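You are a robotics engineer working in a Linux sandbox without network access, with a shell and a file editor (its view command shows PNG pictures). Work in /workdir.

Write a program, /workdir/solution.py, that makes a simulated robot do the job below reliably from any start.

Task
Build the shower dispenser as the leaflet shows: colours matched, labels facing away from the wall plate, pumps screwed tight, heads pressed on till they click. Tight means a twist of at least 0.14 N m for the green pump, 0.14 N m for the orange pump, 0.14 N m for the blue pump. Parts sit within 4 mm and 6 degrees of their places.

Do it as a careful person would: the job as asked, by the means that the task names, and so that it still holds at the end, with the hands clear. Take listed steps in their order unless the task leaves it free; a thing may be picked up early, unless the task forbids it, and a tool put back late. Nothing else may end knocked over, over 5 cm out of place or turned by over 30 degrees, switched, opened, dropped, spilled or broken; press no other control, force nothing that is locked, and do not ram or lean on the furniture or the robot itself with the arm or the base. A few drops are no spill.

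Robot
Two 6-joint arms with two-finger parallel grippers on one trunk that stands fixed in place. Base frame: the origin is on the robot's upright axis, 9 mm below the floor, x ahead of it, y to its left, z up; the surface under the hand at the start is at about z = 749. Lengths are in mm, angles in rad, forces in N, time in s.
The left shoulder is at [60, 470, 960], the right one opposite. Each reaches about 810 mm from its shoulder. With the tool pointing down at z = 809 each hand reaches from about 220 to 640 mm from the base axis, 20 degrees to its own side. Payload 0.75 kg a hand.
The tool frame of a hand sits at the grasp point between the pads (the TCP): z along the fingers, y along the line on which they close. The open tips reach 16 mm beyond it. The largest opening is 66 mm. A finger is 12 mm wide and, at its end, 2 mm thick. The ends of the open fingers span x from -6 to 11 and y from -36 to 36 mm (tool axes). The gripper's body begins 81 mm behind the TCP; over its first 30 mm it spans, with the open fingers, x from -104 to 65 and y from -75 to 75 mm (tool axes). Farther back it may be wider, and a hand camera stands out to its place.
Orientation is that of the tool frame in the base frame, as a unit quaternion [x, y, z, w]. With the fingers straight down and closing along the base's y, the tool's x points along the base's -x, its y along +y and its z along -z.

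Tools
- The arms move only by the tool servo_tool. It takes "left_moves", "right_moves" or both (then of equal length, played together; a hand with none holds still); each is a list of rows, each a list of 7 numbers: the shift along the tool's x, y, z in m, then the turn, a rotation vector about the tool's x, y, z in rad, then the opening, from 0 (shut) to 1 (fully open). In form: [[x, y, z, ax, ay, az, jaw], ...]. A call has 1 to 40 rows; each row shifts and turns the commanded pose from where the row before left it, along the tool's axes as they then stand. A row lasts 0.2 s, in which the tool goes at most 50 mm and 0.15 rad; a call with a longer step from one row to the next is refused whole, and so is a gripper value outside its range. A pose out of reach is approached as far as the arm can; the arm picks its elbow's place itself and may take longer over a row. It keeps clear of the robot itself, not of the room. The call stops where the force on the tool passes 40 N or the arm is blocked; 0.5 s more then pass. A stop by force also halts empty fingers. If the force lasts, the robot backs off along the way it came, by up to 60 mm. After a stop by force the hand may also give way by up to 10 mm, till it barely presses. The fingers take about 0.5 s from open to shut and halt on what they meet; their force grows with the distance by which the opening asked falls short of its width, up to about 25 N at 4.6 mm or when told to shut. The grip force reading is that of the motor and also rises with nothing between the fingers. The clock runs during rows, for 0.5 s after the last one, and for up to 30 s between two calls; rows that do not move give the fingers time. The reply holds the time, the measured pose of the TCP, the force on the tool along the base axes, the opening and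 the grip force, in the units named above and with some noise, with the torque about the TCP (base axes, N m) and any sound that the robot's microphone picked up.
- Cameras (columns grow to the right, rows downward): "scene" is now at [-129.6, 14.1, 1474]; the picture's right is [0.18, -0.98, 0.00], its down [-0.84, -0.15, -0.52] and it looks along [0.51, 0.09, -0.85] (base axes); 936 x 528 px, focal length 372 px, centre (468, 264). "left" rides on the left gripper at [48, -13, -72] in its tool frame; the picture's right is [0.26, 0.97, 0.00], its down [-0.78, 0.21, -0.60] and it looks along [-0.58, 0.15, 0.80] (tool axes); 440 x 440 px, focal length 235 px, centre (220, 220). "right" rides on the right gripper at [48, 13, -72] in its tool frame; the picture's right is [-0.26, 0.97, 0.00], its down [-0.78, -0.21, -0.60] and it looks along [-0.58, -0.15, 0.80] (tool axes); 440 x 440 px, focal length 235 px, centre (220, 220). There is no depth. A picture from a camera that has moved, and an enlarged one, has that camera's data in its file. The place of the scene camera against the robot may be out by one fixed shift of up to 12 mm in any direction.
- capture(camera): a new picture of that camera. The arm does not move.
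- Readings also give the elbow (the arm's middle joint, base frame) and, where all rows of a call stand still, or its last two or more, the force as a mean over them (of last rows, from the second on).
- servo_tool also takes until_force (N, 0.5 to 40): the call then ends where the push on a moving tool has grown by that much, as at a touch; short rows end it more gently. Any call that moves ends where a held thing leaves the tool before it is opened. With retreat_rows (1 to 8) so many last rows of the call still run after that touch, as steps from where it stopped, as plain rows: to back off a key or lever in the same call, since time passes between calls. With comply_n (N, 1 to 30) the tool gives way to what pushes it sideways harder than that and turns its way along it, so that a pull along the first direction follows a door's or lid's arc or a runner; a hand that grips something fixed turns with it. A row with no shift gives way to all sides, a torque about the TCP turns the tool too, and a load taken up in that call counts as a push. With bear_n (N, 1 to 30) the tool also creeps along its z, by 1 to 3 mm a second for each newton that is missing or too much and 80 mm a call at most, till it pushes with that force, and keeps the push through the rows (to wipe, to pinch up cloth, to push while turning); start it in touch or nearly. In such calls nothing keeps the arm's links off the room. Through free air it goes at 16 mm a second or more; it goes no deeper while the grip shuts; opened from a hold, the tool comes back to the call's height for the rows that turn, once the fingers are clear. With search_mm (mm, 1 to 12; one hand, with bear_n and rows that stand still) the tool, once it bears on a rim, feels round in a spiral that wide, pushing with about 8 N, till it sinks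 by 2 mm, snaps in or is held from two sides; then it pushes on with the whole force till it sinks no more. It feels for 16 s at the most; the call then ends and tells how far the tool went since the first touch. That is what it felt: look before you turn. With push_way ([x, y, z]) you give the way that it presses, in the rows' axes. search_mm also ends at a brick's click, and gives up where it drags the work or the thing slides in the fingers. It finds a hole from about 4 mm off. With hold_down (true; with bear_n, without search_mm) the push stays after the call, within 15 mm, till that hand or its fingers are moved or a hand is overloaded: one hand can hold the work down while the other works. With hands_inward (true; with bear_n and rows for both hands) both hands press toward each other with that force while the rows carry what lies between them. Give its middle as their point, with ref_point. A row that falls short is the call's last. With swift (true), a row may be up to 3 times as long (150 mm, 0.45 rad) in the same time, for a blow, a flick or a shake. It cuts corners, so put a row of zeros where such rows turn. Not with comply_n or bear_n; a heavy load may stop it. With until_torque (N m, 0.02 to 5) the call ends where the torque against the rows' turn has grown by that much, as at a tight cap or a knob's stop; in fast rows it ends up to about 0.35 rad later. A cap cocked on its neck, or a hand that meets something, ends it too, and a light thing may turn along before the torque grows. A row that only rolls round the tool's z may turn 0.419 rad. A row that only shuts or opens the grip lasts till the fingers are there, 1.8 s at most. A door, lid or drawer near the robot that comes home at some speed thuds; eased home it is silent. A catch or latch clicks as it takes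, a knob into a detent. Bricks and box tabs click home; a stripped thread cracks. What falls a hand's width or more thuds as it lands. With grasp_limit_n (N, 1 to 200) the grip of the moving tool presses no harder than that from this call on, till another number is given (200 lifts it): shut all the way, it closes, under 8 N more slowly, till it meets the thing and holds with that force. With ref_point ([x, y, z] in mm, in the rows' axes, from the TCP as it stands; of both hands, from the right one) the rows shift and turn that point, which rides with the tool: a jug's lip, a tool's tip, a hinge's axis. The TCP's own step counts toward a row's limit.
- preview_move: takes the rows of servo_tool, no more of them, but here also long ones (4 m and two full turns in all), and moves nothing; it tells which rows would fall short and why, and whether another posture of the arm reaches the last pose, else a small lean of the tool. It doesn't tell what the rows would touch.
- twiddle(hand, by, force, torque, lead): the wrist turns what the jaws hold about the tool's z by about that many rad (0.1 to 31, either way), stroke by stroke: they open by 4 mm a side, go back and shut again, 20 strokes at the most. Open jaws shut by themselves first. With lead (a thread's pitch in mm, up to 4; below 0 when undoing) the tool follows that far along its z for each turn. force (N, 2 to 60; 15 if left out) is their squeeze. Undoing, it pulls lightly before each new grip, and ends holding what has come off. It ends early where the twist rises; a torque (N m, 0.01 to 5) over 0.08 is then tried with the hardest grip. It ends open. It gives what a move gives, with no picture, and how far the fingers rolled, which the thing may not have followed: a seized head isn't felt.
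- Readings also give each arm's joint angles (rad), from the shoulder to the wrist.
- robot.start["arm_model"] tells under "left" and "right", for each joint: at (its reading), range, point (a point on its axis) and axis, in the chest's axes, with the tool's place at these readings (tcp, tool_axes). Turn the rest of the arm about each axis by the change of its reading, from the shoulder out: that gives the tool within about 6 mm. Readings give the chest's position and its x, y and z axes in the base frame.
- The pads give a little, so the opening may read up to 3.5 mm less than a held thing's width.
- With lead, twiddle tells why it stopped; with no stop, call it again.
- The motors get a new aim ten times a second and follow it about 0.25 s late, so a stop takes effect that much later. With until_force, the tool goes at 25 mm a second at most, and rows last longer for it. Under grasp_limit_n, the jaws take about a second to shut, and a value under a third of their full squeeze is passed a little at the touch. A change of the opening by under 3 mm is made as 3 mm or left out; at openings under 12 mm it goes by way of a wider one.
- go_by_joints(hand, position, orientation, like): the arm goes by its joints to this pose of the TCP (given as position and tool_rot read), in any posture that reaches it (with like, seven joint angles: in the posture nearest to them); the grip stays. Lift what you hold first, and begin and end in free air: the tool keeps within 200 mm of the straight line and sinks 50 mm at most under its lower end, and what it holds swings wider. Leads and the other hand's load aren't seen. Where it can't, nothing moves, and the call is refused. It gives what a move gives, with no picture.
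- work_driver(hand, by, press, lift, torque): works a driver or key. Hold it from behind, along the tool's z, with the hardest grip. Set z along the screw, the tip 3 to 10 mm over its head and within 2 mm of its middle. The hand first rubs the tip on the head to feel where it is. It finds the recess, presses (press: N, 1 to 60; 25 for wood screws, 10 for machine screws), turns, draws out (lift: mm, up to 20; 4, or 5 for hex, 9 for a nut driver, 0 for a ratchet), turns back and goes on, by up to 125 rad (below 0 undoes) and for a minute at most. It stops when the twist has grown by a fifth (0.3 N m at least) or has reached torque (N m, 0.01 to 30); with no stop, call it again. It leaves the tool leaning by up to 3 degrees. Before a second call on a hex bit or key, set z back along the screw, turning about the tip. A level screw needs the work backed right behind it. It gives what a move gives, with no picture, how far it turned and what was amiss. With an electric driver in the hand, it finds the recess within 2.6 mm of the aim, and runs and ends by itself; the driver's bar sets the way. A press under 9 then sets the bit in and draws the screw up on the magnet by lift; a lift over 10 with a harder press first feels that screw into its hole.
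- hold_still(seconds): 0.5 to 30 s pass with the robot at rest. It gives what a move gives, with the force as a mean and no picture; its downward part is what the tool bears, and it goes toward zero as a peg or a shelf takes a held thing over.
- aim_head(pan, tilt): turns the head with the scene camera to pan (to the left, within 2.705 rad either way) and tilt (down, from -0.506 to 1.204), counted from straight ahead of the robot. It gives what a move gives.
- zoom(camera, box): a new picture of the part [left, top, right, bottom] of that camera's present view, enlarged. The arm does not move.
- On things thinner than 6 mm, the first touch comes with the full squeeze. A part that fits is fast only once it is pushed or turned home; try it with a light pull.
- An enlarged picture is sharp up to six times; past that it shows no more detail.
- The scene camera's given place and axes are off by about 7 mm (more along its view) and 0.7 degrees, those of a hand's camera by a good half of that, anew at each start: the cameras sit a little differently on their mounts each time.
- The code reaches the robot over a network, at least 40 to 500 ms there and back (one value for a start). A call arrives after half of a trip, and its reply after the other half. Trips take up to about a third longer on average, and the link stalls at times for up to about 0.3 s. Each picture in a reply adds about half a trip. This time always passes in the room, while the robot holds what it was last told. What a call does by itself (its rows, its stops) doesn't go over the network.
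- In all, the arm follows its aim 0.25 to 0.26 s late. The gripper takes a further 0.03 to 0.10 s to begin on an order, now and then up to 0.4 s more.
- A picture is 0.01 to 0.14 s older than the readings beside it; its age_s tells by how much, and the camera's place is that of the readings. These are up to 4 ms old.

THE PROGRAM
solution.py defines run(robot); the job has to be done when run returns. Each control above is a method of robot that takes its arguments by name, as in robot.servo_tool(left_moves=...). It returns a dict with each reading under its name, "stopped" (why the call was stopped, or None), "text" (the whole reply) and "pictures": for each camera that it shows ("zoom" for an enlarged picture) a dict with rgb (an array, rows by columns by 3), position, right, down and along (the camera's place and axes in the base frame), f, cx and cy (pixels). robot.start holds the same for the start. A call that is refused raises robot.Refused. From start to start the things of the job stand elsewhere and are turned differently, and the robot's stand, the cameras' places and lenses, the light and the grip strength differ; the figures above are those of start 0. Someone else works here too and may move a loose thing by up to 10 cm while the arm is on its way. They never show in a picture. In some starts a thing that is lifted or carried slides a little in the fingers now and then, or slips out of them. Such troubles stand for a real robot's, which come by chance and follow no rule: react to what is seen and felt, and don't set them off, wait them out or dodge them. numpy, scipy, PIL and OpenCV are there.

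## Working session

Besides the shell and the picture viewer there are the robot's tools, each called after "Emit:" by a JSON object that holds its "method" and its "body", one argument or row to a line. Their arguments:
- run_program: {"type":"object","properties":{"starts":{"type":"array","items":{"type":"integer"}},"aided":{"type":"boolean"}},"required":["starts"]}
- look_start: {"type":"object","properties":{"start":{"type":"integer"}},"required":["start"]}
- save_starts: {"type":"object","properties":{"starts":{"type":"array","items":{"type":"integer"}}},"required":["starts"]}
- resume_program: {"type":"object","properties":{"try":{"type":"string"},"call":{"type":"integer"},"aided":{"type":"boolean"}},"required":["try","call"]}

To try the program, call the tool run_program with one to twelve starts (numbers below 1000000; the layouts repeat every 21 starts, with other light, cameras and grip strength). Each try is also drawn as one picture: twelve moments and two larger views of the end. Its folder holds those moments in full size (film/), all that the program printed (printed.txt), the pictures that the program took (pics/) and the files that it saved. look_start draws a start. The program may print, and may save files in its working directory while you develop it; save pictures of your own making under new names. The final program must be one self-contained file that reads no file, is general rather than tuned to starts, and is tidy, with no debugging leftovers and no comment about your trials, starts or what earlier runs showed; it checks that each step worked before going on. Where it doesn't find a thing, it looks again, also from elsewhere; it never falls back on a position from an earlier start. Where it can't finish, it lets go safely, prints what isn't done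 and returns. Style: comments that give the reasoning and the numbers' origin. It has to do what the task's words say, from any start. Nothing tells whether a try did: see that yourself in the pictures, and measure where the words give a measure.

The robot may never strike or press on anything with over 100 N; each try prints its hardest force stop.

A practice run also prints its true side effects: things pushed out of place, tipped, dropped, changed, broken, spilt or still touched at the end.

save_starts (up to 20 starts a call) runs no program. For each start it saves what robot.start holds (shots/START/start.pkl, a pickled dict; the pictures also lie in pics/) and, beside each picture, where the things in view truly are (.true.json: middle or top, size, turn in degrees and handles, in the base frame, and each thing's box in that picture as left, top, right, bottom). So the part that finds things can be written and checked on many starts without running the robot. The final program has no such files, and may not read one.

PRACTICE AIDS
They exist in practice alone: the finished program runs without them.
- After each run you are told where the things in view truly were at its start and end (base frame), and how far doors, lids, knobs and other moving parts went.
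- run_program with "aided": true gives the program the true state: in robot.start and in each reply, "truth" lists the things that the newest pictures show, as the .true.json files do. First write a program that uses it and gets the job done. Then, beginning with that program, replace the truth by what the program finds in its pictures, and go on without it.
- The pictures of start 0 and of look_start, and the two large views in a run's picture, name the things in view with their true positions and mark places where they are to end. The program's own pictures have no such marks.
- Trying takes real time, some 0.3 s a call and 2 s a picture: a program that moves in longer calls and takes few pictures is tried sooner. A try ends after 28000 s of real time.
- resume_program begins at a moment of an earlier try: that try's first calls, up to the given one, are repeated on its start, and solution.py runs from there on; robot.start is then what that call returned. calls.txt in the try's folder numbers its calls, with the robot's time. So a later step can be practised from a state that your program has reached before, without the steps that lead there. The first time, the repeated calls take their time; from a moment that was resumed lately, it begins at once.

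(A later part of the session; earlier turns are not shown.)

```bash
cd /workdir; cat src/90_job.py
```

```text
# ---------------------------------------------------------------------------------------------
# The job
# ---------------------------------------------------------------------------------------------

# How each kind of part goes on, in heights above a bottle's bottom, as measured on built-up parts.
#   seat:   where it comes to rest by its own weight
#   rim:    the edge that it has to get past
#   levels: those of its own sections that can catch on that edge, in the order in which they meet it
#   slack:  how far off the middle it may be there
#   lever:  how far from its middle it can hang on that edge
#   drop:   how far above its seat it is let go, so that the fingertips touch nothing
Fitting = collections.namedtuple("Fitting", "seat rim levels slack lever drop")
PUMP_HOME, PITCH = 129.2, 3.0  # a pump screws down from its seat to here, in three turns
FITTINGS = {"bottle": Fitting(0, LIP - FLOOR, [LIP - WALL_TOP, 0], 1.2, 12, 0),  # it passes the wall plate first
            "plate": Fitting(102.5, MOUTH, [PLATE_UNDERSIDE], 0.7, 75, 0.5),
            "collar": Fitting(119.5, MOUTH, [0], 0.7, 12, 4.5),
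            "pump": Fitting(138, MOUTH, [TUBE_END, -21, 0], 1, 12, 1),
            "head": Fitting(PUMP_HOME + STEM_TOP - 4, PUMP_HOME + STEM_TOP, [0], 0.7, 0, 0)}
POCKET_PLAY = np.array([0.4, 0.4, 0.05, 0.005, 0.005, 0.015])
SEATED = np.array([0.7, 0.7, 0.4, 0.008, 0.008, FREE])  # the play of a part that is seen to sit
CAP_GRIP = 20.5  # height of the TCP above a cap's lower rim, at which the tips stay clear of the collar
# The twist to screw to (N m): the task's 0.14, the wrist's friction of 0.03, and twice the reading's noise.
TIGHT = 0.25
STEADYING = 7.0  # the push (N) that keeps the dispenser from turning along; by its weight it barely holds 0.14 N m
SPOUT_SLACK = np.radians(2.5)  # under half of the task's 6 degrees
FINISHED_SHAPE = block_shape((-118, -34, 0), (118, 32, 165), TABLE)


class Necks:
    """The frame, level with the bottles' bottoms, that best fits their three mouths as they lean in the pockets."""

    def __init__(self, bottles):
        self.bottles = bottles

    @property
    def pose(self):
        mouths = np.array([carry(bottle.pose, (0, 0, MOUTH)) for bottle in self.bottles])
        along = turn("z", np.arctan2(*(mouths[2] - mouths[0])[1::-1]))
        misses = mouths @ along[:3, :3] - [(x, 0, MOUTH) for x in STATION.values()]
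        return along @ shift(*(misses.min(0) + misses.max(0)) / 2)


class Builder(Handler):
    """The steps of the leaflet. Each can be begun anew after a setback."""

    def __init__(self, robot):
        super().__init__(robot)
        self.offered, self.seated = set(), set()  # the parts that have been above their places, and that sit in them
        self.site = self.destinations[self.bracket] = Place(self.table, np.eye(4))
        for (kind, material), part in self.parts.items():
            if fitting := FITTINGS.get(kind):
                seat = shift(STATION.get(material, 0), POCKET_Y, FLOOR + fitting.seat)
                self.destinations[part] = Place(self.site, seat, fitting.rim - fitting.seat - fitting.levels[0] + 5)

    def steps(self):
        def each(task, action):
            return [(task.format(name), functools.partial(action, colour)) for colour, name in COLOURS.items()]

        return [("find the parts", self.take_stock), ("get at the parts", self.free_parts),
                ("stand the bracket within reach", self.place_bracket),
                *each("put the {} bottle in", self.fit_bottle), ("put the neck plate on", self.fit_plate),
                *each("put the {} collar on", self.fit_collar), *each("put the {} pump in", self.fit_pump),
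                *each("screw the {} pump tight", self.screw_pump), *each("press the {} head on", self.fit_head)]

    def persist(self, task, action):
        """Tries a step until it works. After each setback it empties the hands and looks everything
        over, since the map may be out of date. Returns whether it worked."""
        troubles = Setback, self.sight.robot.Refused, ValueError  # the last comes of a picture with nothing in it
        for _ in range(9):
            try:
                action()
                trace("stage", self, task)
                return True
            except troubles as trouble:
                print(f"Trying to {task}: {trouble}")
                trace("setback", self, trouble)
            for arm in 2 * self.arms:
                with contextlib.suppress(*troubles):
                    if arm.held:
                        self.free_hand(arm)
            with contextlib.suppress(*troubles):
                self.survey()
        return False

    def take_stock(self):
        self.survey()
        for arm in self.arms[::-1]:
            self.calibrate(arm)
        for part in self.parts.values():
            # What stays hidden now is looked for again when its turn comes, with fewer things on the table.
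            with contextlib.suppress(Setback):
                if not part.known:
                    self.search(part)

    def can_take(self, part, items):
        return Planner(self.room, part, None, grasps_for(part)).least_cost(Place(part, np.eye(4)), items) < 6

    def hemmed_in(self):
        """The small parts that are hard to take, even when all that can be taken is out of the way."""
        left = [part for part in self.sight.loose() if part.kind in ("collar", "pump", "head")]
        while True:
            gone = set(self.sight.loose()) - set(left)
            free = [part for part in left if self.can_take(part, self.room.items(part, *gone))]
            if not free:
                return left
            left = [part for part in left if part not in free]

    def free_parts(self):
        """Pushes hemmed-in parts into the open while the bottles are still loose to do it with."""
        for part in self.hemmed_in():
            self.examine(part)
        for _ in range(6):
            if not any(self.push_free(part) for part in self.hemmed_in()):
                break

    def choose_site(self):
        """The best pose for the bracket on the table. One hand has to point straight down over every pocket,
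        to screw and to press; the other should reach there too, and few things should have to make way."""
        bracket, table = self.bracket, self.table.pose
        poses = level_poses(np.arange(280, 560, 20), np.arange(-440, 441, 20), full_circle(24))
        pockets = carry_each(poses, np.array([(x, 0, 0) for x in STATION.values()]))
        radii = np.array([np.linalg.norm((pockets - arm.model.shoulder[:3, 3])[..., :2], axis=-1) for arm in self.arms])
        keep = (radii.max(2).min(0) < 510) & (radii.min((0, 2)) > 300)
        poses, costs = poses[keep], np.maximum(radii.max((0, 2)) - 700, 0)[keep] / 35
        outline = carry_each(table @ poses, grid(np.linspace(-118, 118, 9), (-32, 0, 32), (10,)))
        fixed = self.room.items(*self.sight.loose())
        costs[(clearance(fixed, outline, 70) < 0) | (self.sight.inside_rim(outline).min(1) < 55)] = np.inf
        for part in self.clearable(bracket):
            crowding = 1 / (1 + np.exp(clearance([part.item], outline, 55 if part.kind == "plate" else 40) / 6))
            costs += crowding * (RELAY_COST if self.can_take(part, self.room.items(part)) else 2 * CLEARING_COST)
        planner = Planner(self.room, bracket, None, grasps_for(bracket))
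        taking = planner.costs(Place(bracket, np.eye(4)), fixed)
        putting = np.array([reach_costs(arm, bracket, (table @ poses)[:, None] @ planner.tools, LIFT) for arm in self.arms])
        costs += np.minimum((taking + putting).min((0, 2)), taking.min() + putting.min((0, 2)) + CLEARING_COST)
        trace("say", "SITE", costs.min(), poses[costs.argmin()][:2, 3], np.degrees(heading(poses[costs.argmin()])))
        if not np.isfinite(costs.min()):
            raise Setback("there is no place to take the bracket to")
        return poses[costs.argmin()]

    def crowds_site(self, part):
        """Whether the part lies where the dispenser will stand, or so close that no hand will get at it."""
        finished = FINISHED_SHAPE, self.site.pose
        if clearance([finished], carry(part.pose, part.shape.skin), 30 if part.kind == "bottle" else 15) < 0:
            return True
        fixed = self.room.items(self.bracket, *self.sight.loose())
        return part.kind != "bottle" and self.can_take(part, fixed) and not self.can_take(part, [*fixed, finished])

    def place_bracket(self):
        bracket = self.bracket
        bracket.movable, self.room.reserved = True, []
        if bracket in self.lost or not bracket.known:
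            self.search(bracket)
        self.site.local = self.choose_site()
        self.room.reserved = [(bracket, (FINISHED_SHAPE, self.site.pose))]
        for part in self.clearable(bracket):
            if self.crowds_site(part):
                self.put_aside(part)
        self.set_down(*self.bring(bracket, self.site))
        bracket.movable = False

    def shaken(self):
        """Tells the map that the dispenser was touched, so that its parts may have shifted within their play."""
        self.kalman.loosen(self.bracket, 0.2 * TOUCHED)
        for part in self.sight.known():
            if part.holder is self.bracket:
                self.kalman.loosen(part, POCKET_PLAY)

    def look_ahead(self, arm, holder):
        """Sees how the load sits in the fingers, and that the part that is to take it is still there."""
        verdicts = self.check_grip(arm, [holder])
        if verdicts[holder] is False and not any(verdicts[other] for other in verdicts if other.footing is self.bracket):
            raise Setback(f"the {holder.name} is not where it was")

    def look_from_beside(self, arm, place, entry, holder):
        """A small part hides the rim below it, which has its own colour, so the hand steps back to see both."""
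        rim, hover, part = shift(z=entry) @ place.pose, self.above(arm, place, entry + 20), arm.held

        def drawback(tool):
            eye = inverse(tool @ arm.camera.local)
            rays = unit(carry(eye @ rim, 5 * CUBE))
            hidden = cast_scene([(part.shape, eye @ tool @ part.local)], rays)[0] < FAR
            return hidden.mean() + rays[:, 1].mean() + FAR * ~within_range(arm.model.solve(tool))

        beside = min((shift(40 * np.cos(a), 40 * np.sin(a)) @ hover for a in full_circle(24)), key=drawback)
        arm.move([limited(arm.model.solve(tool)) for tool in (hover, beside)], 2 * SLOW)
        self.look_ahead(arm, holder)
        self.check_grip(arm, close_on=np.vstack([part.surroundings(4), carry(rim, 20 * CUBE - (0, 0, 20))]))
        arm.move([limited(arm.model.solve(self.above(arm, place, entry + height))) for height in (20, 10)], SLOW)

    def dip(self, arm, place, level, nudge, enough):
        """Lines the held part up just above the rim and bears down lightly. Returns whether it went deep enough.

        Friction holds a part on the rim's chamfer, so one that stays up is stirred, with the wrist
        taking back what the push has swung it aside.
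        """
        part = arm.held
        fitting = FITTINGS[part.kind]
        entry, point = fitting.rim - fitting.seat - level, carry(part.local, (0, 0, level))
        home_in(arm, nudge @ self.above(arm, place, entry + 3), fitting.slack, point)
        tool = nudge @ self.above(arm, place, entry - 7)
        q = arm.nearest(tool, point)
        arm.move([q], CREEP, touching=True)
        self.shaken()
        for radius in (0, 1.5, 3):
            if radius:
                back = np.clip(carry(tool, point) - carry(part.pose, (0, 0, level)), -2.5, 2.5)[:2]
                q = q + arm.nearest(shift(*back) @ arm.model.pose, point, wrist_only=True) - arm.q
                arm.stir(q, radius)
            if fitting.lever:
                self.check_grip(arm, parts=[part])
            depth = entry + place.pose[2, 3] - part.pose[2, 3] - lean(part.pose) * fitting.lever
            trace("say", "STIR" if radius else "FEED", part.name, part.pose[:3, 3] - place.pose[:3, 3] - (0, 0, entry), np.degrees(lean(part.pose)).round(1), "depth %.1f" % depth, level, "elbow %.2f" % arm.q[2])
            if depth > enough:
                return True
        return False

    def feed(self, arm, place, level, holder):
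        """Lowers the held part until its section at this level is past the rim. The arm lands about as far
        off as the parts have play, so it may have to hop up and dip again."""
        part = arm.held
        entry = FITTINGS[part.kind].rim - FITTINGS[part.kind].seat - level
        for hop in range(7):
            small = part.kind in ("collar", "head")
            arm.move(arm.line_to(self.above(arm, place, entry + (16 if small else 10))), SLOW)
            if hop and part.kind == "head":
                # A head that is on after all clings to its stem, and has now lifted the pump with it.
                if self.sight.follow(arm.camera, self.sight.picture(arm.camera), holder, [STILL]) is False:
                    return
            if small:
                self.look_from_beside(arm, place, entry, holder)
            else:
                self.look_ahead(arm, holder)
            # An arm that meets the rim slides away from its shoulder, so it aims a little short. Its give there
            # reads as up to 2.5 mm of depth, and a head goes on by only 4 mm. With each miss it gets likelier
            # that the map itself is off, so the aim spirals outwards and less depth will do.
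            inward = unit((arm.model.shoulder - place.pose)[:3, 3] * (1, 1, 0))
            nudge = shift(*0.7 * inward + 0.3 * hop * carry(turn("z", 2.4 * (hop - 1)), inward))
            if self.dip(arm, place, level, nudge, 3 - 0.15 * hop):
                return
        raise Setback(f"the {part.name} does not go in")

    def inspect(self, part, arm=None, shunned=()):
        """Whether a part of the dispenser is seen where the map has it, by this hand or else from other sides."""
        eyes = list(shunned)
        while len(eyes) < 3:
            if eyes or not arm:
                arm = self.view(carry(part.pose, part.shape.skin), 140 + part.shape.reach, eyes)
            eyes.append(arm.camera.pose[:3, 3])
            if self.look(arm, [part])[1][part] or self.look(arm, [part], part.surroundings(12))[1][part]:
                return True
        return False

    def lies_on_plate(self, part):
        """Looks for a part that may have fallen onto the neck plate, where it can lean on the necks any way up."""
        height, eyes = self.plate.pose[2, 3] + PLATE_TOP - self.table.pose[2, 3], []
        rests = [shift(z=height) @ resting(part.shape, turn("y", tilt) @ turn("z", spin))
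                 for tilt in np.linspace(0, np.pi, 7) for spin in full_circle(int(1 + 11 * np.sin(tilt)))]
        for _ in range(2):
            arm = self.view(carry(self.plate.pose, grid(np.arange(-100, 101, 25), (-25, 25), [PLATE_TOP + 10])), 180, eyes)
            eyes.append(arm.camera.pose[:3, 3])
            if (self.sight.find(arm.camera, self.look(arm)[0], part, rests)
                    and self.sight.find(arm.camera, self.sight.picture(arm.camera, part.surroundings(25)), part, rests)):
                self.kalman.reset(part, self.plate, inverse(self.plate.pose) @ part.pose, [3, 3, 3, 0.1, 0.1, 0.1])
                if self.inspect(part, shunned=eyes[-1:]):
                    return True
        return False

    def sits_near(self, part, holder, place, arm=None):
        """Whether the part is seen at its place, stuck on the way there, or fallen beside it.
        If so, it rides on the dispenser in the map."""
        def seen_at(height, sigma, hand=None):
            self.kalman.reset(part, holder, inverse(holder.pose) @ shift(z=height) @ place.pose, sigma)
            return self.inspect(part, hand)

        last = part.pose
        if (seen_at(0, [1.5, 1.5, 2, 0.03, 0.03, 0.08], arm) or seen_at(min(place.travel, 30) / 2, [4, 4, 10, 0.15, 0.15, 0.2])
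                or self.plate in self.seated and part.kind != "pump" and self.lies_on_plate(part)):
            self.lost.discard(part)
            return True
        self.kalman.reset(part, None, last, MOVED)
        self.lost.add(part)
        return False

    def fit(self, part, holder, base, local):
        """Puts a part on at a pose in the base's frame, and sees that it sits there."""
        fitting, place = FITTINGS[part.kind], Place(base, local, self.destinations[part].travel)
        # A part that left the fingers right above its place may have fallen into it.
        if not (part in self.lost & self.offered and self.sits_near(part, holder, place)):
            arm, place = self.bring(part, place)
            self.offered.add(part)
            self.look_ahead(arm, holder)
            with venture(arm):
                for level in fitting.levels:
                    self.feed(arm, place, level, holder)
                if part.pose[2, 3] > place.pose[2, 3] + fitting.drop + 1:
                    arm.move(arm.line_to(self.above(arm, place, fitting.drop)), CREEP, touching=True)
            trace("say", "DOWN", part.pose[:3, 3] - place.pose[:3, 3])
            self.release(arm)
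            self.lost.add(part)
            self.shaken()
            withdraw(arm)
            if not self.sits_near(part, holder, place, arm):
                raise Setback(f"the {part.name} is not at its place")
        miss = inverse(place.pose) @ part.pose
        trace("say", "RESULT", part.name, to_twist(miss) * (1, 1, 1, 57, 57, 57))
        if abs(miss[:3, 3]).max() > 4 or lean(miss) > np.radians(8):
            raise Setback(f"the {part.name} does not sit right")
        self.kalman.pin(part, holder, inverse(holder.pose) @ place.pose, SEATED)
        self.seated.add(part)

    def label_in_front(self, bottle):
        """Whether a bottle is seen to be white in front or plain behind. Only two views that deny it count."""
        # Points just under the surface count as hidden in a glancing view, which could not tell the faces apart.
        spots, eyes, denials = grid(np.linspace(-14, 14, 5), (-21.7, 21.7), np.linspace(72, 98, 4)), [], 0
        while denials < 2 and len(eyes) < 4:
            arm = self.view(carry(bottle.pose, spots), 180, eyes)
            picture, points = self.look(arm)[0], carry(bottle.pose, spots)
            eyes.append(arm.camera.pose[:3, 3])
            shown = picture.label_at(picture.pixels(carry(inverse(arm.camera.pose), points)))
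            fitting = ((shown == bottle.material) == (spots[:, 1] > 0))[(shown != BLACK) & self.sight.unhidden(eyes[-1], points)]
            trace("say", "LABEL", len(fitting), fitting.sum())
            if len(fitting) > 5 and fitting.mean() > 0.5:
                return True
            denials += len(fitting) > 5
        return not denials

    def fit_bottle(self, colour):
        bottle = self.parts["bottle", colour]
        if not any(part.holder is self.bracket for part in self.sight.known()):
            self.survey()
            if np.linalg.norm(to_twist(inverse(self.site.pose) @ self.bracket.pose) * np.repeat((1, 75), 3)) > 30:
                self.place_bracket()
        self.fit(bottle, self.bracket, self.bracket, self.destinations[bottle].local)
        if not self.label_in_front(bottle):
            bottle.local = bottle.local @ turn("z", np.pi)
            raise Setback(f"the label of the {bottle.name} faces the wall plate")

    def fit_plate(self):
        necks = Necks([self.parts["bottle", colour] for colour in COLOURS])
        self.fit(self.plate, self.bracket, necks, shift(z=FITTINGS["plate"].seat))

    def fit_collar(self, colour):
        bottle = self.parts["bottle", colour]
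        self.fit(self.parts["collar", colour], bottle, bottle, shift(z=FITTINGS["collar"].seat))

    def fit_pump(self, colour):
        bottle = self.parts["bottle", colour]
        self.fit(self.parts["pump", colour], bottle, bottle, shift(z=FITTINGS["pump"].seat))

    def from_above(self, part, headings):
        """The arm and the attitude, among these headings, that best point straight down over a part."""
        attitudes = np.array([turn("z", a) @ turn("y", np.pi) for a in headings])
        q = np.array([arm.model.solve(shift(*carry(part.pose, (0, 0, 30))) @ attitudes) for arm in self.arms])
        number, choice = np.unravel_index((strain(q) + FAR * ~within_range(q)).argmin(), q.shape[:2])
        return self.arms[number], attitudes[choice]

    def wound_back(self, arm, pump):
        """The tool's pose on the pump's cap, with the wrist rolled anticlockwise nearly to its stop."""
        cap = shift(*carry(pump.pose, (0, 0, CAP_GRIP)))
        tools = np.array([cap @ turn("z", a) @ turn("y", np.pi) for a in full_circle(72)])
        return tools[abs(arm.model.solve(tools)[:, 5] + arm.side * 2.85).argmin()]

    @staticmethod
    def tighten(arm):
        """Turns on in small steps, bearing down ever harder. Returns the twist reached, as a mean of three readings."""
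        q = arm.q
        for step in range(1, 10):
            twists = []
            for _ in range(3):
                arm.play([q + arm.side * 0.04 * step * np.eye(6)[5]] * 2, touching=True, pushes=STEADYING + step)
                twists.append(arm.twist)
            trace("say", "TWIST", *np.round(twists, 2))
            if np.mean(twists) > TIGHT:
                break
        return np.mean(twists)

    def screw_pump(self, colour):
        """Screws a pump down in strokes of nearly a turn, until the twist rises with its cap on the collar."""
        pump, stroke = self.parts["pump", colour], 5.7
        arm = self.from_above(pump, full_circle(4))[0]
        arm.jaw = 48
        self.travel(arm, arm.model.solve(shift(z=50) @ self.wound_back(arm, pump)))
        if self.look(arm, [pump])[1][pump] is False and not self.inspect(pump):
            raise Setback(f"the {pump.name} is not where it was")
        with venture(arm):
            for _ in range(6):
                tool = self.wound_back(arm, pump)
                arm.move([arm.model.solve(shift(z=22) @ tool)], FAST)
                settle(arm, tool, 0.9, (0, 0, 10))
                arm.set_jaw(0)
                if arm.opening < 29:
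                    raise Setback(f"the fingers missed the {pump.name}")
                end = arm.nearest(shift(z=-PITCH * stroke / (2 * np.pi)) @ arm.model.pose, (0, 0, 10))
                end[5] = arm.q[5] + arm.side * stroke
                resisted = arm.play(np.linspace(arm.q, end, MOST_ROWS + 1)[1:], touching=True, until_torque=0.1,
                                    pushes=np.minimum(2.5 * np.arange(MOST_ROWS) + 2, STEADYING))
                twist = self.tighten(arm) if resisted or arm.twist > 0.15 else 0
                arm.play([arm.q], touching=True)
                arm.set_jaw(48)
                arm.move(arm.line_to(shift(z=25) @ arm.model.pose), SLOW)
                self.shaken()
                self.kalman.loosen(self.bracket, 0.1 * np.eye(6)[5], pump.pivot)
                self.kalman.loosen(pump, [0.2, 0.2, 3, 0.005, 0.005, 0])
                verdicts = self.look(arm, [pump], parts=[self.plate, *(self.parts["pump", c] for c in COLOURS)])[1]
                if not any(verdicts[part] for part in verdicts if part is not pump):
                    raise Setback("the dispenser has turned along")
                trace("say", "SCREW", pump.name, pump.local[:3, 3], resisted and resisted[:20], "%.2f" % twist)
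                if twist > TIGHT and pump.local[2, 3] < PUMP_HOME + 2.5:
                    self.kalman.pin(pump, pump.holder, shift(z=PUMP_HOME) @ turn("z", heading(pump.local)), SEATED)
                    return withdraw(arm)
        raise Setback(f"the {pump.name} does not get tight")

    def spout_error(self, head):
        """How far the spout is turned from facing straight away from the wall plate."""
        return heading(inverse(self.bracket.pose) @ head.pose)

    def look_down_on(self, head):
        """Brings a hand, pointing straight down, to above a head, and sees how that is turned."""
        arm, attitude = self.from_above(head, heading(head.pose) + np.pi * np.array([-0.5, 0.5]))
        arm.jaw = 50
        self.travel(arm, arm.model.solve(shift(*carry(head.pose, (0, 0, 60))) @ attitude))
        self.look(arm, [head])
        if not self.look(arm, close_on=head.surroundings(15))[1][head] and not self.inspect(head):
            self.kalman.hand_over(head, None)
            self.lost.add(head)
            self.seated.discard(head)
            raise Setback(f"the {head.name} is not on its pump")
        trace("say", "SPOUT", head.name, "%.1f" % np.degrees(self.spout_error(head)), head.local[:3, 3])
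        return arm, attitude

    def turn_spout(self, arm, attitude, head):
        """Turns a head that sits loosely on its stem; once it has clicked, it is locked to the pump."""
        error, arm.jaw = self.spout_error(head), 36
        with venture(arm):
            settle(arm, shift(*carry(head.pose, (0, 0, TIP_REACH + 4))) @ attitude, 0.8, (0, 0, 10))
            arm.set_jaw(0)
            arm.move([arm.q + arm.side * error * np.eye(6)[5]], CREEP, touching=True)
            arm.set_jaw(36)
        arm.move(arm.line_to(shift(z=40) @ arm.model.pose), SLOW)
        head.local = head.local @ turn("z", -error)
        self.kalman.loosen(head, [0.1, 0.1, 0.5, 0.005, 0.005, 0.08])
        self.shaken()

    def press(self, arm, attitude, head):
        """Presses on a head with the nearly shut fingertips, harder and harder, until its click is heard."""
        tool = shift(*carry(head.pose, (0, 0, HEAD_TOP))) @ attitude @ shift(*-TIPS)
        arm.set_jaw(6)
        with venture(arm):
            settle(arm, shift(z=3) @ tool, 1)
            arm.move([arm.nearest(shift(z=-1) @ tool, TIPS)], CREEP, touching=True)
        tool = shift(*carry(arm.model.pose, TIPS) - carry(tool, TIPS)) @ tool
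        for push in range(4, 38, 3):
            # The wrist takes back what the big joints give sideways, which would tip the dispenser over.
            level = shift(z=arm.model.pose[2, 3] - tool[2, 3]) @ tool
            q = np.r_[arm.model.solve(level)[:3], arm.nearest(level, TIPS, wrist_only=True)[3:]]
            stopped = arm.play([q] * 2, touching=True, pushes=(push - 1.5, push))
            clicked = re.search("heard.*(snap|click)", arm.reply["text"])
            trace("say", "PRESS", push, carry(arm.model.pose, TIPS) - carry(tool, TIPS), arm.reply[arm.name + "_ft_force"])
            if clicked or stopped or np.linalg.norm((carry(arm.model.pose, TIPS) - carry(tool, TIPS))[:2]) > 7:
                break
        if not stopped:
            arm.play([q] * 3, touching=True, pushes=(0.6 * push, 0.3 * push, 1))
        arm.move(arm.line_to(shift(z=25) @ tool), SLOW)
        self.kalman.loosen(head, [0.1, 0.1, 4, 0.005, 0.005, 0.03])
        self.shaken()
        return clicked

    def fit_head(self, colour):
        head, pump = self.parts["head", colour], self.parts["pump", colour]
        if head not in self.seated:
            facing_out = turn("z", heading(inverse(pump.pose) @ self.bracket.pose))
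            self.fit(head, pump, pump, shift(z=FITTINGS["head"].seat - PUMP_HOME) @ facing_out)
        for _ in range(4):
            arm, attitude = self.look_down_on(head)
            if abs(self.spout_error(head)) < SPOUT_SLACK:
                break
            self.turn_spout(arm, attitude, head)
        else:
            raise Setback(f"the spout of the {head.name} does not come round")
        if not self.press(arm, attitude, head):
            raise Setback(f"the {head.name} has not clicked")
        self.look_down_on(head)


def run(robot):
    builder = Builder(robot)
    steps = builder.steps()
    while steps and builder.persist(*steps[0]):
        del steps[0]
    for arm in builder.arms:
        builder.persist(f"take the {arm.name} hand away", functools.partial(builder.park, arm))
    print("Not done: " + ", ".join(task for task, _ in steps) if steps else "The dispenser is built.")
```

```bash
cd /workdir; cat src/80_handler.py; cat dev/dry.py
```

```text
# ---------------------------------------------------------------------------------------------
# Taking and putting parts
# ---------------------------------------------------------------------------------------------

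READY = 75.0  # the hand looks at a part from this far back before it takes it, and after it has let go
PUSH_GAP = 10.0  # between a part and the bottle that comes down to push it
TIPS = np.array([TIP_SIDE, 0, TIP_REACH])


def settle(arm, tool, within, point=TIPS):
    """Comes to a pose in stages, and corrects until a point of the tool is that close across the table."""
    back = unit(arm.model.pose[:3, 3] - tool[:3, 3])
    arm.move(arm.line_to(shift(*8 * back) @ tool), SLOW)
    home_in(arm, tool, within, point)


def home_in(arm, tool, within, point):
    for _ in range(4):
        arm.move([arm.nearest(tool, point)], CREEP)
        if np.linalg.norm((carry(arm.model.pose, point) - carry(tool, point)) * (1, 1, 0.25)) < within:
            break


def withdraw(arm):
    arm.move(arm.line_to(backed_off(arm.model.pose, READY)), SLOW)


@contextlib.contextmanager
def venture(arm):
    """If anything goes wrong in the tight spot that the hand now enters, it comes straight back out."""
    start = arm.model.pose
    try:
        yield
    except Setback:
        if arm.jaw == 0 and not arm.held:
            arm.set_jaw(arm.opening + SPARE_OPENING)
        arm.move(arm.line_to(start), SLOW)
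        raise


class Handler(Scout):
    """Takes parts and puts them down. destinations holds the place at which each part is to end."""

    def __init__(self, robot):
        super().__init__(robot)
        self.destinations = {}

    def clearable(self, part):
        """The things that may be put aside to make room for a part."""
        waiting = [part, *(owner for owner, _ in self.room.reserved)]
        return [other for other in self.sight.loose() if other not in waiting]

    def choose_grasp(self, part, goal, aside, inertia):
        """The arm and grasp that best get the part to the goal; inertia is the cost of a rad of joint travel."""
        planner = Planner(self.room, part, goal, grasps_for(part), aside)
        here, poses = Place(part, np.eye(4), goal.travel if part.holder else LIFT), equivalents(part, part.pose)
        costs = np.minimum(planner.costs(here, planner.items),
                           planner.costs(here, self.room.items(part, *self.clearable(part))) + CLEARING_COST)
        ready = backed_off(poses[:, None] @ planner.tools, READY)
        costs += [inertia * np.linalg.norm(arm.model.solve(ready) - arm.q, axis=-1) for arm in self.arms]
        try:
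            number, choice, _ = planner.cheapest(costs.min(1))
        except Setback:
            self.examine(part)  # the next try is not to fail on the same mistake in the map
            raise
        # The map takes over that one of the part's equivalent poses to which the grasp belongs.
        spin = inverse(part.pose) @ poses[costs[number, :, choice].argmin()]
        self.kalman.redefine(part.slot, adjoint(inverse(spin)) @ part.rows)
        part.local = part.local @ spin
        trace("plan", self, part, self.arms[number], planner.grasps[choice], costs[number, :, choice].min())
        return self.arms[number], planner.grasps[choice]

    def make_room(self, arm, part, grasp):
        """Puts aside the first thing that lies on the part, or in its way or the hand's. Returns whether there was one."""
        tool = part.pose @ grasp.tool
        centres, radii = approach_balls(tool, grasp.opening)
        drag = haul(arm, part, tool)
        lifted = [(part.shape, shift(z=height) @ part.pose) for height in range(4, 40, 4)]
        dragged = [(part.shape, shift(*share * drag) @ part.pose) for share in (0.25, 0.5, 0.75, 1) if drag.any()]
        for other in self.clearable(part):
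            skin = carry(other.pose, other.shape.skin)
            if min(clearance([other.item], centres, radii - 1), clearance(lifted, skin, -0.5), clearance(dragged, skin, 8)) <= 0:
                around = part.surroundings(25)
                needed = np.vstack([around, around + drag, centres - radii[:, None], centres + radii[:, None]])
                self.room.reserved.append((part, (block_shape(needed.min(0), needed.max(0), TABLE), np.eye(4))))
                try:
                    self.put_aside(other)
                finally:
                    self.room.reserved.pop()
                return True
        return False

    def put_aside(self, part):
        trace("say", "ASIDE", part.name)
        arm = self.pick(part, self.destinations[part], aside=True)
        self.set_down(arm, self.carry_on(arm, self.destinations[part], aside=True))

    def pick(self, part, goal, aside=False):
        """Takes the part and lifts it. Returns the arm."""
        if part in self.lost or not part.known:
            self.search(part)
        seen = False
        for _ in range(9):
            # Once the hand is there, it keeps its grasp unless another is much better.
            arm, grasp = self.choose_grasp(part, goal, aside, 2 if seen else 0.2)
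            ready = limited(arm.model.solve(backed_off(part.pose @ grasp.tool, READY)))
            if self.make_room(arm, part, grasp):
                seen = False
            elif seen and abs(ready - arm.q).max() < 0.15:
                with venture(arm):
                    self.grip(arm, part, grasp, goal.travel if part.holder else LIFT)
                return arm
            else:
                arm.jaw = FULL_OPENING
                self.travel(arm, ready)
                seen = self.confirm(arm, part)
        raise Setback(f"the {part.name} does not keep still")

    def grip(self, arm, part, grasp, travel):
        """Closes in on the part, with a last look just before the fingers pass it, grips it and lifts it."""
        arm.jaw, planned = grasp.opening, part.pose @ grasp.tool
        settle(arm, backed_off(planned, 36 if part.kind in ("bottle", "bracket") else 24), 1.5)
        there = self.look(arm, parts=[part])[1][part]
        tool = part.pose @ grasp.tool
        if there is False or np.linalg.norm(tool[:3, 3] - planned[:3, 3]) > 5:
            raise Setback(f"the {part.name} has moved")
        arm.move(arm.line_to(backed_off(tool, 8)), SLOW)
        arm.move(arm.line_to(tool), CREEP, touching=True)
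        arm.set_jaw(0)
        trace("gripped", self, part, arm, grasp)
        if not max(grasp.width - 5, EMPTY) < arm.opening < grasp.width + 3:
            raise Setback(f"the fingers missed the {part.name}")
        self.kalman.loosen(part, [2, 2, 0.5, 0.005, 0.005, 0.1], shift(*tool[:3, 3]))
        self.kalman.hand_over(part, arm.model)
        arm.held, arm.taken_at = part, tool
        if (drag := haul(arm, part, tool)).any():
            arm.taken_at = shift(*drag) @ tool
            arm.move(arm.line_to(shift(z=2) @ arm.taken_at), CREEP, touching=True)
        # It goes straight up, unless something overhangs it; then it leaves the way that the hand came.
        upright, slanted = arm.line_to(shift(z=travel + 15) @ arm.taken_at), arm.line_to(backed_off(arm.taken_at, 45))
        tight = travel == LIFT and self.room.gaps(arm, upright[1:]).min() < min(self.room.gaps(arm, slanted[1:]).min(), 5)
        arm.move(slanted if tight else upright, SLOW)
        self.check_grip(arm)

    def check_grip(self, arm, touched=(), close_on=None, parts=None):
        """Sees how the part sits in the fingers, and that it still does."""
        verdicts = self.look(arm, touched, close_on, parts)[1]
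        if verdicts[arm.held] is False:
            raise Setback(f"the {arm.held.name} has slipped")
        return verdicts

    @staticmethod
    def above(arm, place, height):
        """The tool's pose with its load this high above a place."""
        return shift(z=height) @ place.pose @ inverse(arm.held.local)

    def carry_on(self, arm, goal, aside=False):
        """Takes the held part to above the goal, or above the next stop on its way there. Returns that place."""
        part, number = arm.held, self.arms.index(arm)
        grasps = [Grasp(inverse(part.local), arm.opening, 0), *grasps_for(part)]
        planner, first_costs = Planner(self.room, part, goal, grasps, aside), np.full((2, len(grasps)), np.inf)
        first_costs[number, 0] = 0
        chosen = planner.cheapest(first_costs)[2]
        wanted = equivalents(part, chosen.pose)[planner.costs(chosen, planner.items)[number, :, 0].argmin()]
        place = Place(chosen, inverse(chosen.pose) @ wanted, chosen.travel)
        trace("bring", self, part, arm, place, chosen is goal)
        self.travel(arm, arm.model.solve(self.above(arm, place, place.travel + 25)))
        return place

    def bring(self, part, goal):
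        """Gets the part to above the goal. Returns the arm that holds it, and the goal as turned for that grasp."""
        for _ in range(5):
            arm = self.pick(part, goal)
            place = self.carry_on(arm, goal)
            if place.base is goal:
                return arm, place
            self.set_down(arm, place)
        raise Setback(f"the {part.name} gets no nearer to its place")

    def lower(self, arm, place, height):
        self.check_grip(arm)
        with venture(arm):
            settle(arm, self.above(arm, place, 10), 2, arm.held.local[:3, 3])
            arm.move(arm.line_to(self.above(arm, place, height)), CREEP, touching=True)

    def set_down(self, arm, place):
        """Stands the held part on the table."""
        part = arm.held
        self.lower(arm, place, -1)
        self.release(arm)
        self.sight.lay(part, inverse(self.table.pose) @ place.pose, FLAT)
        withdraw(arm)
        self.confirm(arm, part)

    def choose_push(self, part, bottle):
        """The stroke of a bottle's flat side that leaves the part easiest to take, however it turns on
        the way: the place at which the bottle starts and the way that it goes, or None if no stroke helps."""
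        taking, pushing = (Planner(self.room, thing, None, grasps_for(thing)) for thing in (part, bottle))
        items, table = self.room.items(part, bottle), self.table.pose
        middle, skin = carry(part.pose, part.anchor), carry(part.pose, part.shape.skin)

        def hardship(way, angle):
            end = shift(*middle + way) @ turn("z", angle) @ shift(*-middle) @ part.pose
            return min(taking.least_cost(Place(self.table, inverse(table) @ end), items), 20)

        best = hardship(0, 0), None
        for angle, length in grid(full_circle(24), np.arange(40, 270, 25)):
            along = turn("z", angle)
            ways = np.linspace(0, length, 6)[:, None] * along[:3, 0]
            behind = ((skin - middle) @ along[:3, 0]).min() - PUSH_GAP - bottle.shape.corners[-1, 0]
            start = shift(*(middle - table[:3, 3])[:2]) @ along @ shift(x=behind)
            if (min(clearance(items, carry(table @ start, bottle.shape.skin) + ways[:, None], 6).min(),
                    clearance(items, middle + ways[2:], 20)) < 0 or self.sight.inside_rim(middle + ways[-1]) < 50):
                continue
            cost = length / 150 + np.mean([hardship(ways[-1], a) for a in full_circle(7)])
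            for side in full_circle(4) if cost < best[0] else ():
                place = None
                for way in ways[::-1]:
                    place = Place(self.table, shift(*way) @ start @ turn("z", side), then=place)
                best = min(best, (cost + pushing.least_cost(place, items) / 4, (place, ways[-1])), key=by_cost)
        return best[1]

    def push_free(self, part):
        """Shoves a part into the open with a bottle, which reaches lower than the fingers. Returns whether it did."""
        bottles = [thing for thing in self.sight.loose() if thing.kind == "bottle"]
        bottle = min(bottles, key=lambda thing: np.linalg.norm((thing.pose - part.pose)[:3, 3]), default=None)
        if not (push := bottle and self.choose_push(part, bottle)):
            return False
        start, stroke = push
        trace("say", "NUDGE", part.name, part.pose[:2, 3], stroke)
        arm, place = self.bring(bottle, start)
        self.lower(arm, place, 3)
        self.lost.add(part)
        end = shift(*stroke) @ self.above(arm, place, 3)
        with venture(arm):
            arm.move(arm.line_to(end), CREEP, touching=True)
        self.kalman.reset(part, None, shift(*stroke - PUSH_GAP * unit(stroke)) @ part.pose, MOVED)
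        arm.move(arm.line_to(shift(z=35) @ shift(*-15 * unit(stroke)) @ end), SLOW)
        self.set_down(arm, self.carry_on(arm, self.destinations[bottle], aside=True))
        self.examine(part)
        return True

    def release(self, arm):
        part, arm.held = arm.held, None
        self.kalman.hand_over(part, None)
        self.kalman.loosen(part, [1.5, 1.5, 3, 0.04, 0.04, 0.03])
        arm.set_jaw(arm.opening + SPARE_OPENING)

    def free_hand(self, arm):
        """Sets down what the hand still holds after a setback: on a free spot, or else where it came from."""
        part = arm.held
        arm.set_jaw(0)
        if arm.opening > EMPTY:
            with contextlib.suppress(Setback):
                self.set_down(arm, self.carry_on(arm, self.destinations[part], aside=True))
        if arm.held and arm.opening > EMPTY:
            lowest = carry(arm.taken_at @ part.local, part.shape.skin)[:, 2].min()
            tool = shift(z=max(self.table.pose[2, 3] - lowest, 0) + 2) @ arm.taken_at
            self.travel(arm, arm.model.solve(shift(z=45) @ tool))
            arm.play(arm.line_to(tool), touching=True, until_force=15)
        if arm.held:
            self.release(arm)
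            self.lost.add(part)
            withdraw(arm)
"""dry.py state... : runs the planning of the whole job with a perfect robot and perfect sight"""
import glob,sys,pickle,time,types,os,re
sys.path.insert(0,'/workdir/dev')
from mont import mont
for _f in sorted(glob.glob('/workdir/src/*.py'))+['/workdir/dev/hook.py']: exec(compile(open(_f).read(),_f,'exec'))
OUT=[]
def say(*a): OUT.append(' '.join(str(x) for x in a))
_trace=trace
def trace(kind,*a):
    if kind in('plan','bring','route') or kind=='say' and a[0] in('ASIDE','SITE','DRAG','NUDGE','LABEL'): _trace(kind,*a)
    elif kind=='setback': say('SETBACK',a[1],[f.name for f in traceback.extract_tb(a[1].__traceback__)][1:])
def _play(s,path,touching=False,pushes=0.0,**o):
    s.model.q=np.array(path[-1]); s.model._located=None; s.aim=s.q
    if not s.held and s.jaw>0: s.reply[s.name+'_opening']=s.jaw
def _roll(s,o):
    s.jaw=min(o,FULL_OPENING)
    if s.jaw>0: s.reply[s.name+'_opening']=s.jaw
    elif not s.held: s.reply[s.name+'_opening']=_D.get('W',34)
Arm.play,Arm.set_jaw=_play,_roll
_grip=Handler.grip
def _grip2(s,arm,part,grasp,*a,**k): _D['W']=grasp.width; return _grip(s,arm,part,grasp,*a,**k)
Handler.grip=_grip2
class _Pic:
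    def pixels(s,p): return p
    def label_at(s,p): return np.full(len(p),WHITE)
Sight.picture=lambda s,*a,**k:_Pic(); Sight.follow=lambda s,*a,**k:True; Sight.find=lambda s,*a,**k:False
Scout.examine=lambda s,p:(s.view(carry(p.pose,p.shape.skin),150+p.shape.reach),s.lost.discard(p))
Scout.survey=lambda s:([s.park(a) for a in s.arms],_Pic())[1]; Sight.clues=lambda s,*a:np.zeros((0,3))
def _screw(s,c):
    p=s.parts['pump',c]; arm=s.from_above(p,full_circle(4))[0]; s.travel(arm,arm.model.solve(shift(z=50)@s.wound_back(arm,p))); p.local[2,3]=PUMP_HOME
Builder.screw_pump=_screw; Builder.press=lambda s,*a:True
def top(H,sc=.8,title='',extra=()):
    im=np.full((int(620*sc),int(1340*sc),3),200,np.uint8)
    px=lambda P:np.c_[(670-P[:,1])*sc,(800-P[:,0])*sc].astype(np.int32)
    cv2.polylines(im,[px(H.sight.table_rim)],True,(0,0,0))
    for y in(470,-470): cv2.circle(im,tuple(px(np.array([[60,y]]))[0].tolist()),int(590*sc),(255,255,0))
    cv2.line(im,*[tuple(v.tolist()) for v in px(carry(H.sight.fixtures()[1][1],[(0,-210,0),(0,210,0)]))],(255,255,255))
    for p in sorted(H.sight.known(),key=lambda p:carry(p.pose,p.shape.skin)[:,2].max()):
        for u,v in px(carry(p.pose,np.vstack([p.shape.skin,p.shape.points]))): cv2.circle(im,(int(u),int(v)),1,{1:(0,150,0),2:(255,120,0),3:(0,0,255),4:(255,255,255),5:(70,70,70)}[p.material],-1)
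    for P in extra:
        for u,v in px(P): cv2.circle(im,(int(u),int(v)),1,(255,0,0),-1)
    cv2.putText(im,title,(4,20),0,.7,(255,0,0),2); return im
def state(name):
    f=sorted(glob.glob('/workdir/runs/*%s/state_*.pkl'%name),key=lambda f:(-int(f.split('/')[3][:3]),int(f.split('_')[-1][:-4])))[0][14:] if '/' not in name else name
    H=resume(None,f); 
    for a in H.arms: a.reply=dict(a.reply)
    return H
def dry(H,first=1):
    OUT.clear()
    for task,action in H.steps()[first:]:
        try: action()
        except Setback as e:
            trace('setback',H,e)
            if 'head' not in task: return task
if __name__=='__main__':
    ims=[]
    for name in sys.argv[1:]:
        H=state(name); t=time.time(); a=top(H,.5,name); r=dry(H)
        print(name,'FAILED '+r if r else 'ok','%.0fs'%(time.time()-t),'relays',sum(' relay ' in l for l in OUT),*[l.strip()[:int(os.environ.get('W',110))]+';' for l in OUT if re.search('ASIDE|SETBACK|SITE|TIGHT|DRAG|NUDGE',l)])
        if os.environ.get('V'): print('\n'.join(OUT))
```

```bash
cd /workdir; cat src/65_arm.py src/70_room.py
```

```text
# ---------------------------------------------------------------------------------------------
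# Moving an arm
# ---------------------------------------------------------------------------------------------

# A joint stops short of its aim by its friction, and sags under the arm's weight. These figures (rad,
# and rad per N m of weight_torques) were fitted to the readings of moves in free air.
FRICTION = np.array([2.0, 3.9, 3.0, 2.5, 2.8, 2.3]) / 1000
LOAD_FRICTION = np.array([0, 1.45, 1.0, 0, 0, 0]) / 1000
SAG = np.array([0, 2.75, 2.0, 10, 7, 0]) / 1000
STIFFNESS = np.array([43, 265, 227, 10, 37, 10])  # N m per rad
ROW_SHIFT, ROW_TURN, MOST_ROWS = 49.0, 0.147, 40  # just within servo_tool's limits
FAST, SLOW, CREEP = 44.0, 14.0, 6.0               # mm per row
EMPTY = 1.2                                       # the thinnest thing to be gripped, the wall plate, reads 3 mm


class Setback(Exception):
    """A step went wrong in a way that a fresh look and another try may mend."""


def spaced(side, waypoints, pace):
    """Joint angles along straight lines between waypoints, pace mm of tool travel apart, easing in and out."""
    rows = [0.0]
    for a, b in zip(waypoints, waypoints[1:]):
        middle = (a + b) / 2
        rate = to_twist(inverse(chain(side, middle)[2]) @ chain(side, middle + (b - a) / 100)[2]) * 100
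        turning = max(np.linalg.norm(rate[3:]), abs(b - a).max())
        rows.append(rows[-1] + 1e-6 + max(np.linalg.norm(rate[:3]), 320 * turning) / pace)
    count = int(rows[-1] + 2)
    steps = np.minimum(np.minimum(np.arange(count), np.arange(count)[::-1]) + 1, 3)
    marks = np.cumsum(steps) / steps.sum() * rows[-1]
    return np.array([np.interp(marks, rows, column) for column in np.array(waypoints).T]).T


class Arm:
    """Turns wanted joint readings into servo_tool rows, and keeps the arm's model up to date."""

    def __init__(self, robot, kalman, name):
        self.robot, self.name, self.side = robot, name, 1 if name == "right" else -1
        self.reply, self.jaw = robot.start, FULL_OPENING
        self.held = self.taken_at = None  # the part in the fingers, and the tool's pose when it was lifted
        self.model = ArmModel(kalman, self.side, self._angles())
        self.way, self.aim = np.zeros(6), self.q  # which way each joint last turned, and what it was told
        data = robot.capture(camera=name)["pictures"][name]
        mount = inverse(chain(self.side, self.q)[2]) @ camera_pose(data)
        self.camera = Camera(kalman, name, data, mount, [2.5, 2.5, 3.5, 0.006, 0.006, 0.006], self.model)

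    @property
    def q(self):
        return self.model.q

    @property
    def opening(self):
        return self.reply[self.name + "_opening"]

    @property
    def twist(self):
        """The torque (N m) that the hand exerts clockwise about its fingers."""
        return -chain(self.side, self.q)[2][:3, 2] @ self.reply[self.name + "_wrist_torque"]

    def _angles(self):
        """The joint readings, which are rounded to 1 mrad, sharpened by the finer reading of the position."""
        q = np.delete(self.reply[self.name + "_joint angles"], 2)
        points, axes, tool = chain(self.side, q)
        miss = self.reply[self.name + "_position"] - tool[:3, 3]
        return q + 0.7 * np.linalg.pinv(np.cross(axes, tool[:3, 3] - points).T) @ miss

    def _aim_for(self, q, push=0.0):
        """What to tell the joints so that they come to q, there pushing down with this force."""
        torques = weight_torques(self.side, q)
        points, axes, tool = chain(self.side, q)
        pushing = -push * np.cross(axes, tool[:3, 3] - points)[:, 2] / 1000
        way = np.clip(pushing / 0.5, -1, 1) if push else self.way
        return q + way * (FRICTION + LOAD_FRICTION * abs(torques - pushing)) - SAG * torques + pushing / STIFFNESS

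    def take_reply(self, reply, touching=False):
        """Takes in the readings. Rows are steps from an aim that cannot be read; in free air the readings tell it."""
        self.reply = reply
        self.model.moved_to(self._angles())
        self.camera.opening = self.opening
        if reply["stopped"]:
            self.aim = self.q
        elif not touching:
            self.aim = self._aim_for(self.q)

    def _send(self, rows, **options):
        try:
            return self.robot.servo_tool(**{self.name + "_moves": rows}, **options)
        except self.robot.Refused as refusal:
            self.take_reply(self.robot.hold_still(seconds=0.5))
            raise Setback(f"the {self.name} arm refused a move: {refusal}") from refusal

    def play(self, path, touching=False, pushes=0.0, **options):
        """Runs through these joint angles, a row each. Returns why the robot stopped, if it did."""
        rows, last = [], self.q
        for q, push in zip(path, np.broadcast_to(pushes, len(path))):
            moved = abs(q - last) > 5e-4
            self.way, last = np.where(moved, np.sign(q - last), self.way), np.where(moved, q, last)
            aim = self._aim_for(q, push)
            step = to_twist(inverse(chain(self.side, self.aim)[2]) @ chain(self.side, aim)[2])
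            count = int(max(np.linalg.norm(step[:3]) / ROW_SHIFT, np.linalg.norm(step[3:]) / ROW_TURN)) + 1
            tools = [chain(self.side, between)[2] for between in np.linspace(self.aim, aim, count + 1)]
            for a, b in zip(tools, tools[1:]):
                step = to_twist(inverse(a) @ b)
                rows.append(np.r_[step[:3] / 1000, step[3:], self.jaw / FULL_OPENING].tolist())
            self.aim = aim
        for first in range(0, len(rows), MOST_ROWS):
            reply = self._send(rows[first:first + MOST_ROWS], **options)
            if reply["stopped"]:
                break
        trace("play", self, path[-1], reply, touching)
        self.take_reply(reply, touching)
        return reply["stopped"]

    def move(self, waypoints, pace, touching=False):
        """Goes through these joint angles; any stop on the way is a setback."""
        if stopped := self.play(spaced(self.side, [self.q, *waypoints], pace), touching):
            raise Setback(f"the {self.name} arm was stopped: {stopped}")
        if self.held and self.opening < EMPTY:
            raise Setback(f"the {self.held.name} has left the fingers")

    def hurry(self, waypoints):
        """Moves as fast as the stop on force allows, which takes the joints' drag for a push on the tool,
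        the more so with the elbow stretched or the heavy bracket in hand."""
        bend = min(q[2] for q in [self.q, *waypoints])
        heavy = self.held and self.held.kind == "bracket"
        self.move(waypoints, np.interp(bend, (0.5, 1.3), (SLOW, FAST)) * (0.5 if heavy else 1))

    def line_to(self, tool):
        """Waypoints, 15 mm apart, on the straight line to a true pose of the tool."""
        start = self.model.pose
        twist = to_twist(inverse(start) @ tool)
        shares = np.linspace(0, 1, int(np.linalg.norm(twist[:3]) / 15) + 2)[1:]
        return [limited(self.model.solve(start @ from_twist(share * twist))) for share in shares]

    def nearest(self, tool, point, wrist_only=False):
        """Joint angles that bring a point of the tool, and less exactly its attitude, to a pose close by.

        A big joint that turns back lands a millimetre off, so small corrections are left to the wrist.
        """
        now, rows = self.model.locate()
        weigh = np.diag([1, 1, 0.4, 60, 60, 80]) @ adjoint(shift(*-carry(now, point)) @ now)
        effect, miss = weigh @ rows[:, self.model.slot][:, ArmModel.OFFSET], weigh @ to_twist(inverse(now) @ tool)
        options = []
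        for used in itertools.product((0, not wrist_only), repeat=3):
            change = np.linalg.lstsq(effect * (*used, 1, 1, 1), miss, rcond=1e-4)[0]
            doubt = (change * self.way < -5e-4) * (0.6, 1.2, 1.2, 0.2, 0.2, 0)
            options.append((np.linalg.norm(np.r_[effect @ change - miss, doubt]), self.q + change))
        return min(options, key=by_cost)[1]

    def stir(self, q, radius):
        """Swings the fingertips twice round a small circle with the wrist, while the arm aims at q."""
        angles = np.arange(15) * np.pi / 3
        swing = radius / HAND * np.interp(angles, angles[[0, 2, -2, -1]], (0.3, 1, 1, 0))
        path = np.tile(q, (len(angles), 1))
        path[:, 3:5] += np.c_[swing * np.cos(angles) / max(np.sin(q[4]), 0.4), swing * np.sin(angles)]
        if stopped := self.play(path, touching=True):
            raise Setback(f"the {self.name} arm was stopped: {stopped}")

    def set_jaw(self, opening):
        self.jaw = min(opening, FULL_OPENING)
        self.take_reply(self._send([[0] * 6 + [self.jaw / FULL_OPENING]] * 2), touching=True)

    def balls(self, q):
        """Balls in the map that cover the hand, its load and the forearm at these angles."""
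        points, tool = self.model.true_chain(q)
        balls = hand_balls(self.opening if self.held else max(self.opening, self.jaw))
        if self.held:
            skin = carry(self.held.local, self.held.shape.skin)
            balls = np.vstack([balls, np.c_[skin, np.zeros(len(skin))]])
        forearm = np.c_[np.linspace(points[3], points[2], 7), np.full(7, 42)]
        return np.vstack([np.c_[carry(tool, balls[:, :3]), balls[:, 3]], forearm])

# ---------------------------------------------------------------------------------------------
# Keeping clear
# ---------------------------------------------------------------------------------------------

ROOMY = 30.0     # a clearance beyond which more makes no difference
TALLEST = 180.0  # the finished dispenser, and a little


def clearance(items, centres, radii):
    """The least gap, up to ROOMY, between each set of balls (the last axis) and the (shape, pose) items."""
    flat, radii = centres.reshape(-1, 3), np.broadcast_to(radii, centres.shape[:-1]).ravel()
    gaps, low, high = np.full(len(flat), ROOMY), flat.min(0, initial=FAR), flat.max(0, initial=-FAR)
    for shape, T in items:
        middle = carry(T, shape.middle)
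        if np.linalg.norm(np.clip(middle, low, high) - middle) < shape.reach + radii.max(initial=0) + ROOMY:
            local = carry(inverse(T), flat)
            outside = abs(local - shape.middle) - (shape.corners[-1] - shape.middle)
            near = np.flatnonzero(np.maximum(np.maximum(outside[:, 0], outside[:, 1]), outside[:, 2]) - radii < gaps)
            gaps[near] = np.minimum(gaps[near], shape.distance(local[near]) - radii[near])
    return gaps.reshape(centres.shape[:-1]).min(-1)


def raised(q, angle):
    """The posture with the arm swung up about the shoulder, and the hand pointing about as before."""
    return limited(q + angle * np.array([0, -1, 0, 0, np.cos(q[3]), 0]))


class Room:
    """What the arms have to keep clear of: table, deck, leaflet, the things in the map, and each other."""

    def __init__(self, sight, arms):
        self.sight, self.arms = sight, arms
        self.reserved = []  # pairs of a part and a block that is kept free for it

    def items(self, *ignored):
        return self.sight.fixtures() + [part.item for part in self.sight.known() if not (part.in_hand or part in ignored)]

    def gaps(self, arm, path):
        """The arm's clearance at each of these joint angles."""
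        balls = np.array([arm.balls(q) for q in path])
        centres, radii = balls[..., :3], balls[..., 3]
        gaps = np.minimum(clearance(self.items(), centres, radii),
                          (centres[..., 2] - radii).min(1) - self.sight.table.pose[2, 3])
        other = next(other for other in self.arms if other is not arm)
        for *centre, radius in other.balls(other.q):
            if radius > 20:
                gaps = np.minimum(gaps, (np.linalg.norm(centres - centre, axis=2) - radii).min(1) - radius - 15)
        return gaps

    def _squeeze(self, arm, waypoints):
        """How tight a way is: 0 with 25 mm of room all along, and 1 with 5 mm.

        Close to either end no more room can be asked for than there is at that end.
        """
        gaps = self.gaps(arm, [waypoints[0], *spaced(arm.side, waypoints, 20)])
        ends, steps = np.minimum(gaps, 0.6 * gaps)[[0, -1]], 2.0 * np.arange(len(gaps))
        wanted = np.minimum(np.minimum(ends[0] + steps, ends[1] + steps[::-1]), 25)
        return ((wanted - gaps) / (0.7 * np.maximum(wanted, 0) + 2.5)).max()

    def _easiest(self, arm, ways):
        """The first of these ways that has room, or else the least tight; and how tight it is."""
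        best = np.inf, None
        for way in ways:
            best = min(best, (self._squeeze(arm, way), way), key=by_cost)
            if best[0] < 0.1:
                break
        return best

    def _out_from_under(self, arm, q):
        """A posture level with this one from which the arm is free to rise."""
        tool = arm.model.true_chain(q)[1]
        tools = [shift(far * np.cos(a), far * np.sin(a)) @ tool for far, a in grid((45, 90, 140), full_circle(8))]
        aside = [limited(arm.model.solve(T)) for T in tools if not (arm.held and haul(arm, arm.held, T).any())]
        return self._easiest(arm, ([q, via, raised(via, 0.45)] for via in [q, *aside]))[1][1]

    def route(self, arm, goal):
        """Waypoints to the goal: an arch that keeps clear, with a step aside at its ends if need be.

        A load goes low, so that it cannot fall far. On a long way an empty hand goes above all that
        can stand on the table, since any of it may have been moved.
        """
        def position(q):
            return arm.model.true_chain(q)[1][:3, 3] - self.sight.table.pose[:3, 3]

        def arches(a, b):
            ways = [[arm.q, a, raised(a, up), raised(b, down), b, goal]
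                    for up, down in sorted(itertools.product((0, 0.12, 0.27, 0.45, 0.7), repeat=2), key=sum)]
            if not arm.held and np.linalg.norm(position(a) - position(b)) > 100:
                ways.sort(key=lambda way: sum(position(q)[2] < TALLEST for q in way[2:4]))
            return ways

        best = self._easiest(arm, arches(arm.q, goal))
        if best[0] > 0.4:
            ends = [self._out_from_under(arm, q) for q in (arm.q, goal)]
            best = min(best, self._easiest(arm, arches(*ends)), key=by_cost)
        trace("route", best[0])
        if best[0] > 1.2:
            raise Setback(f"the {arm.name} arm has no clear way")
        return best[1][1:]
```

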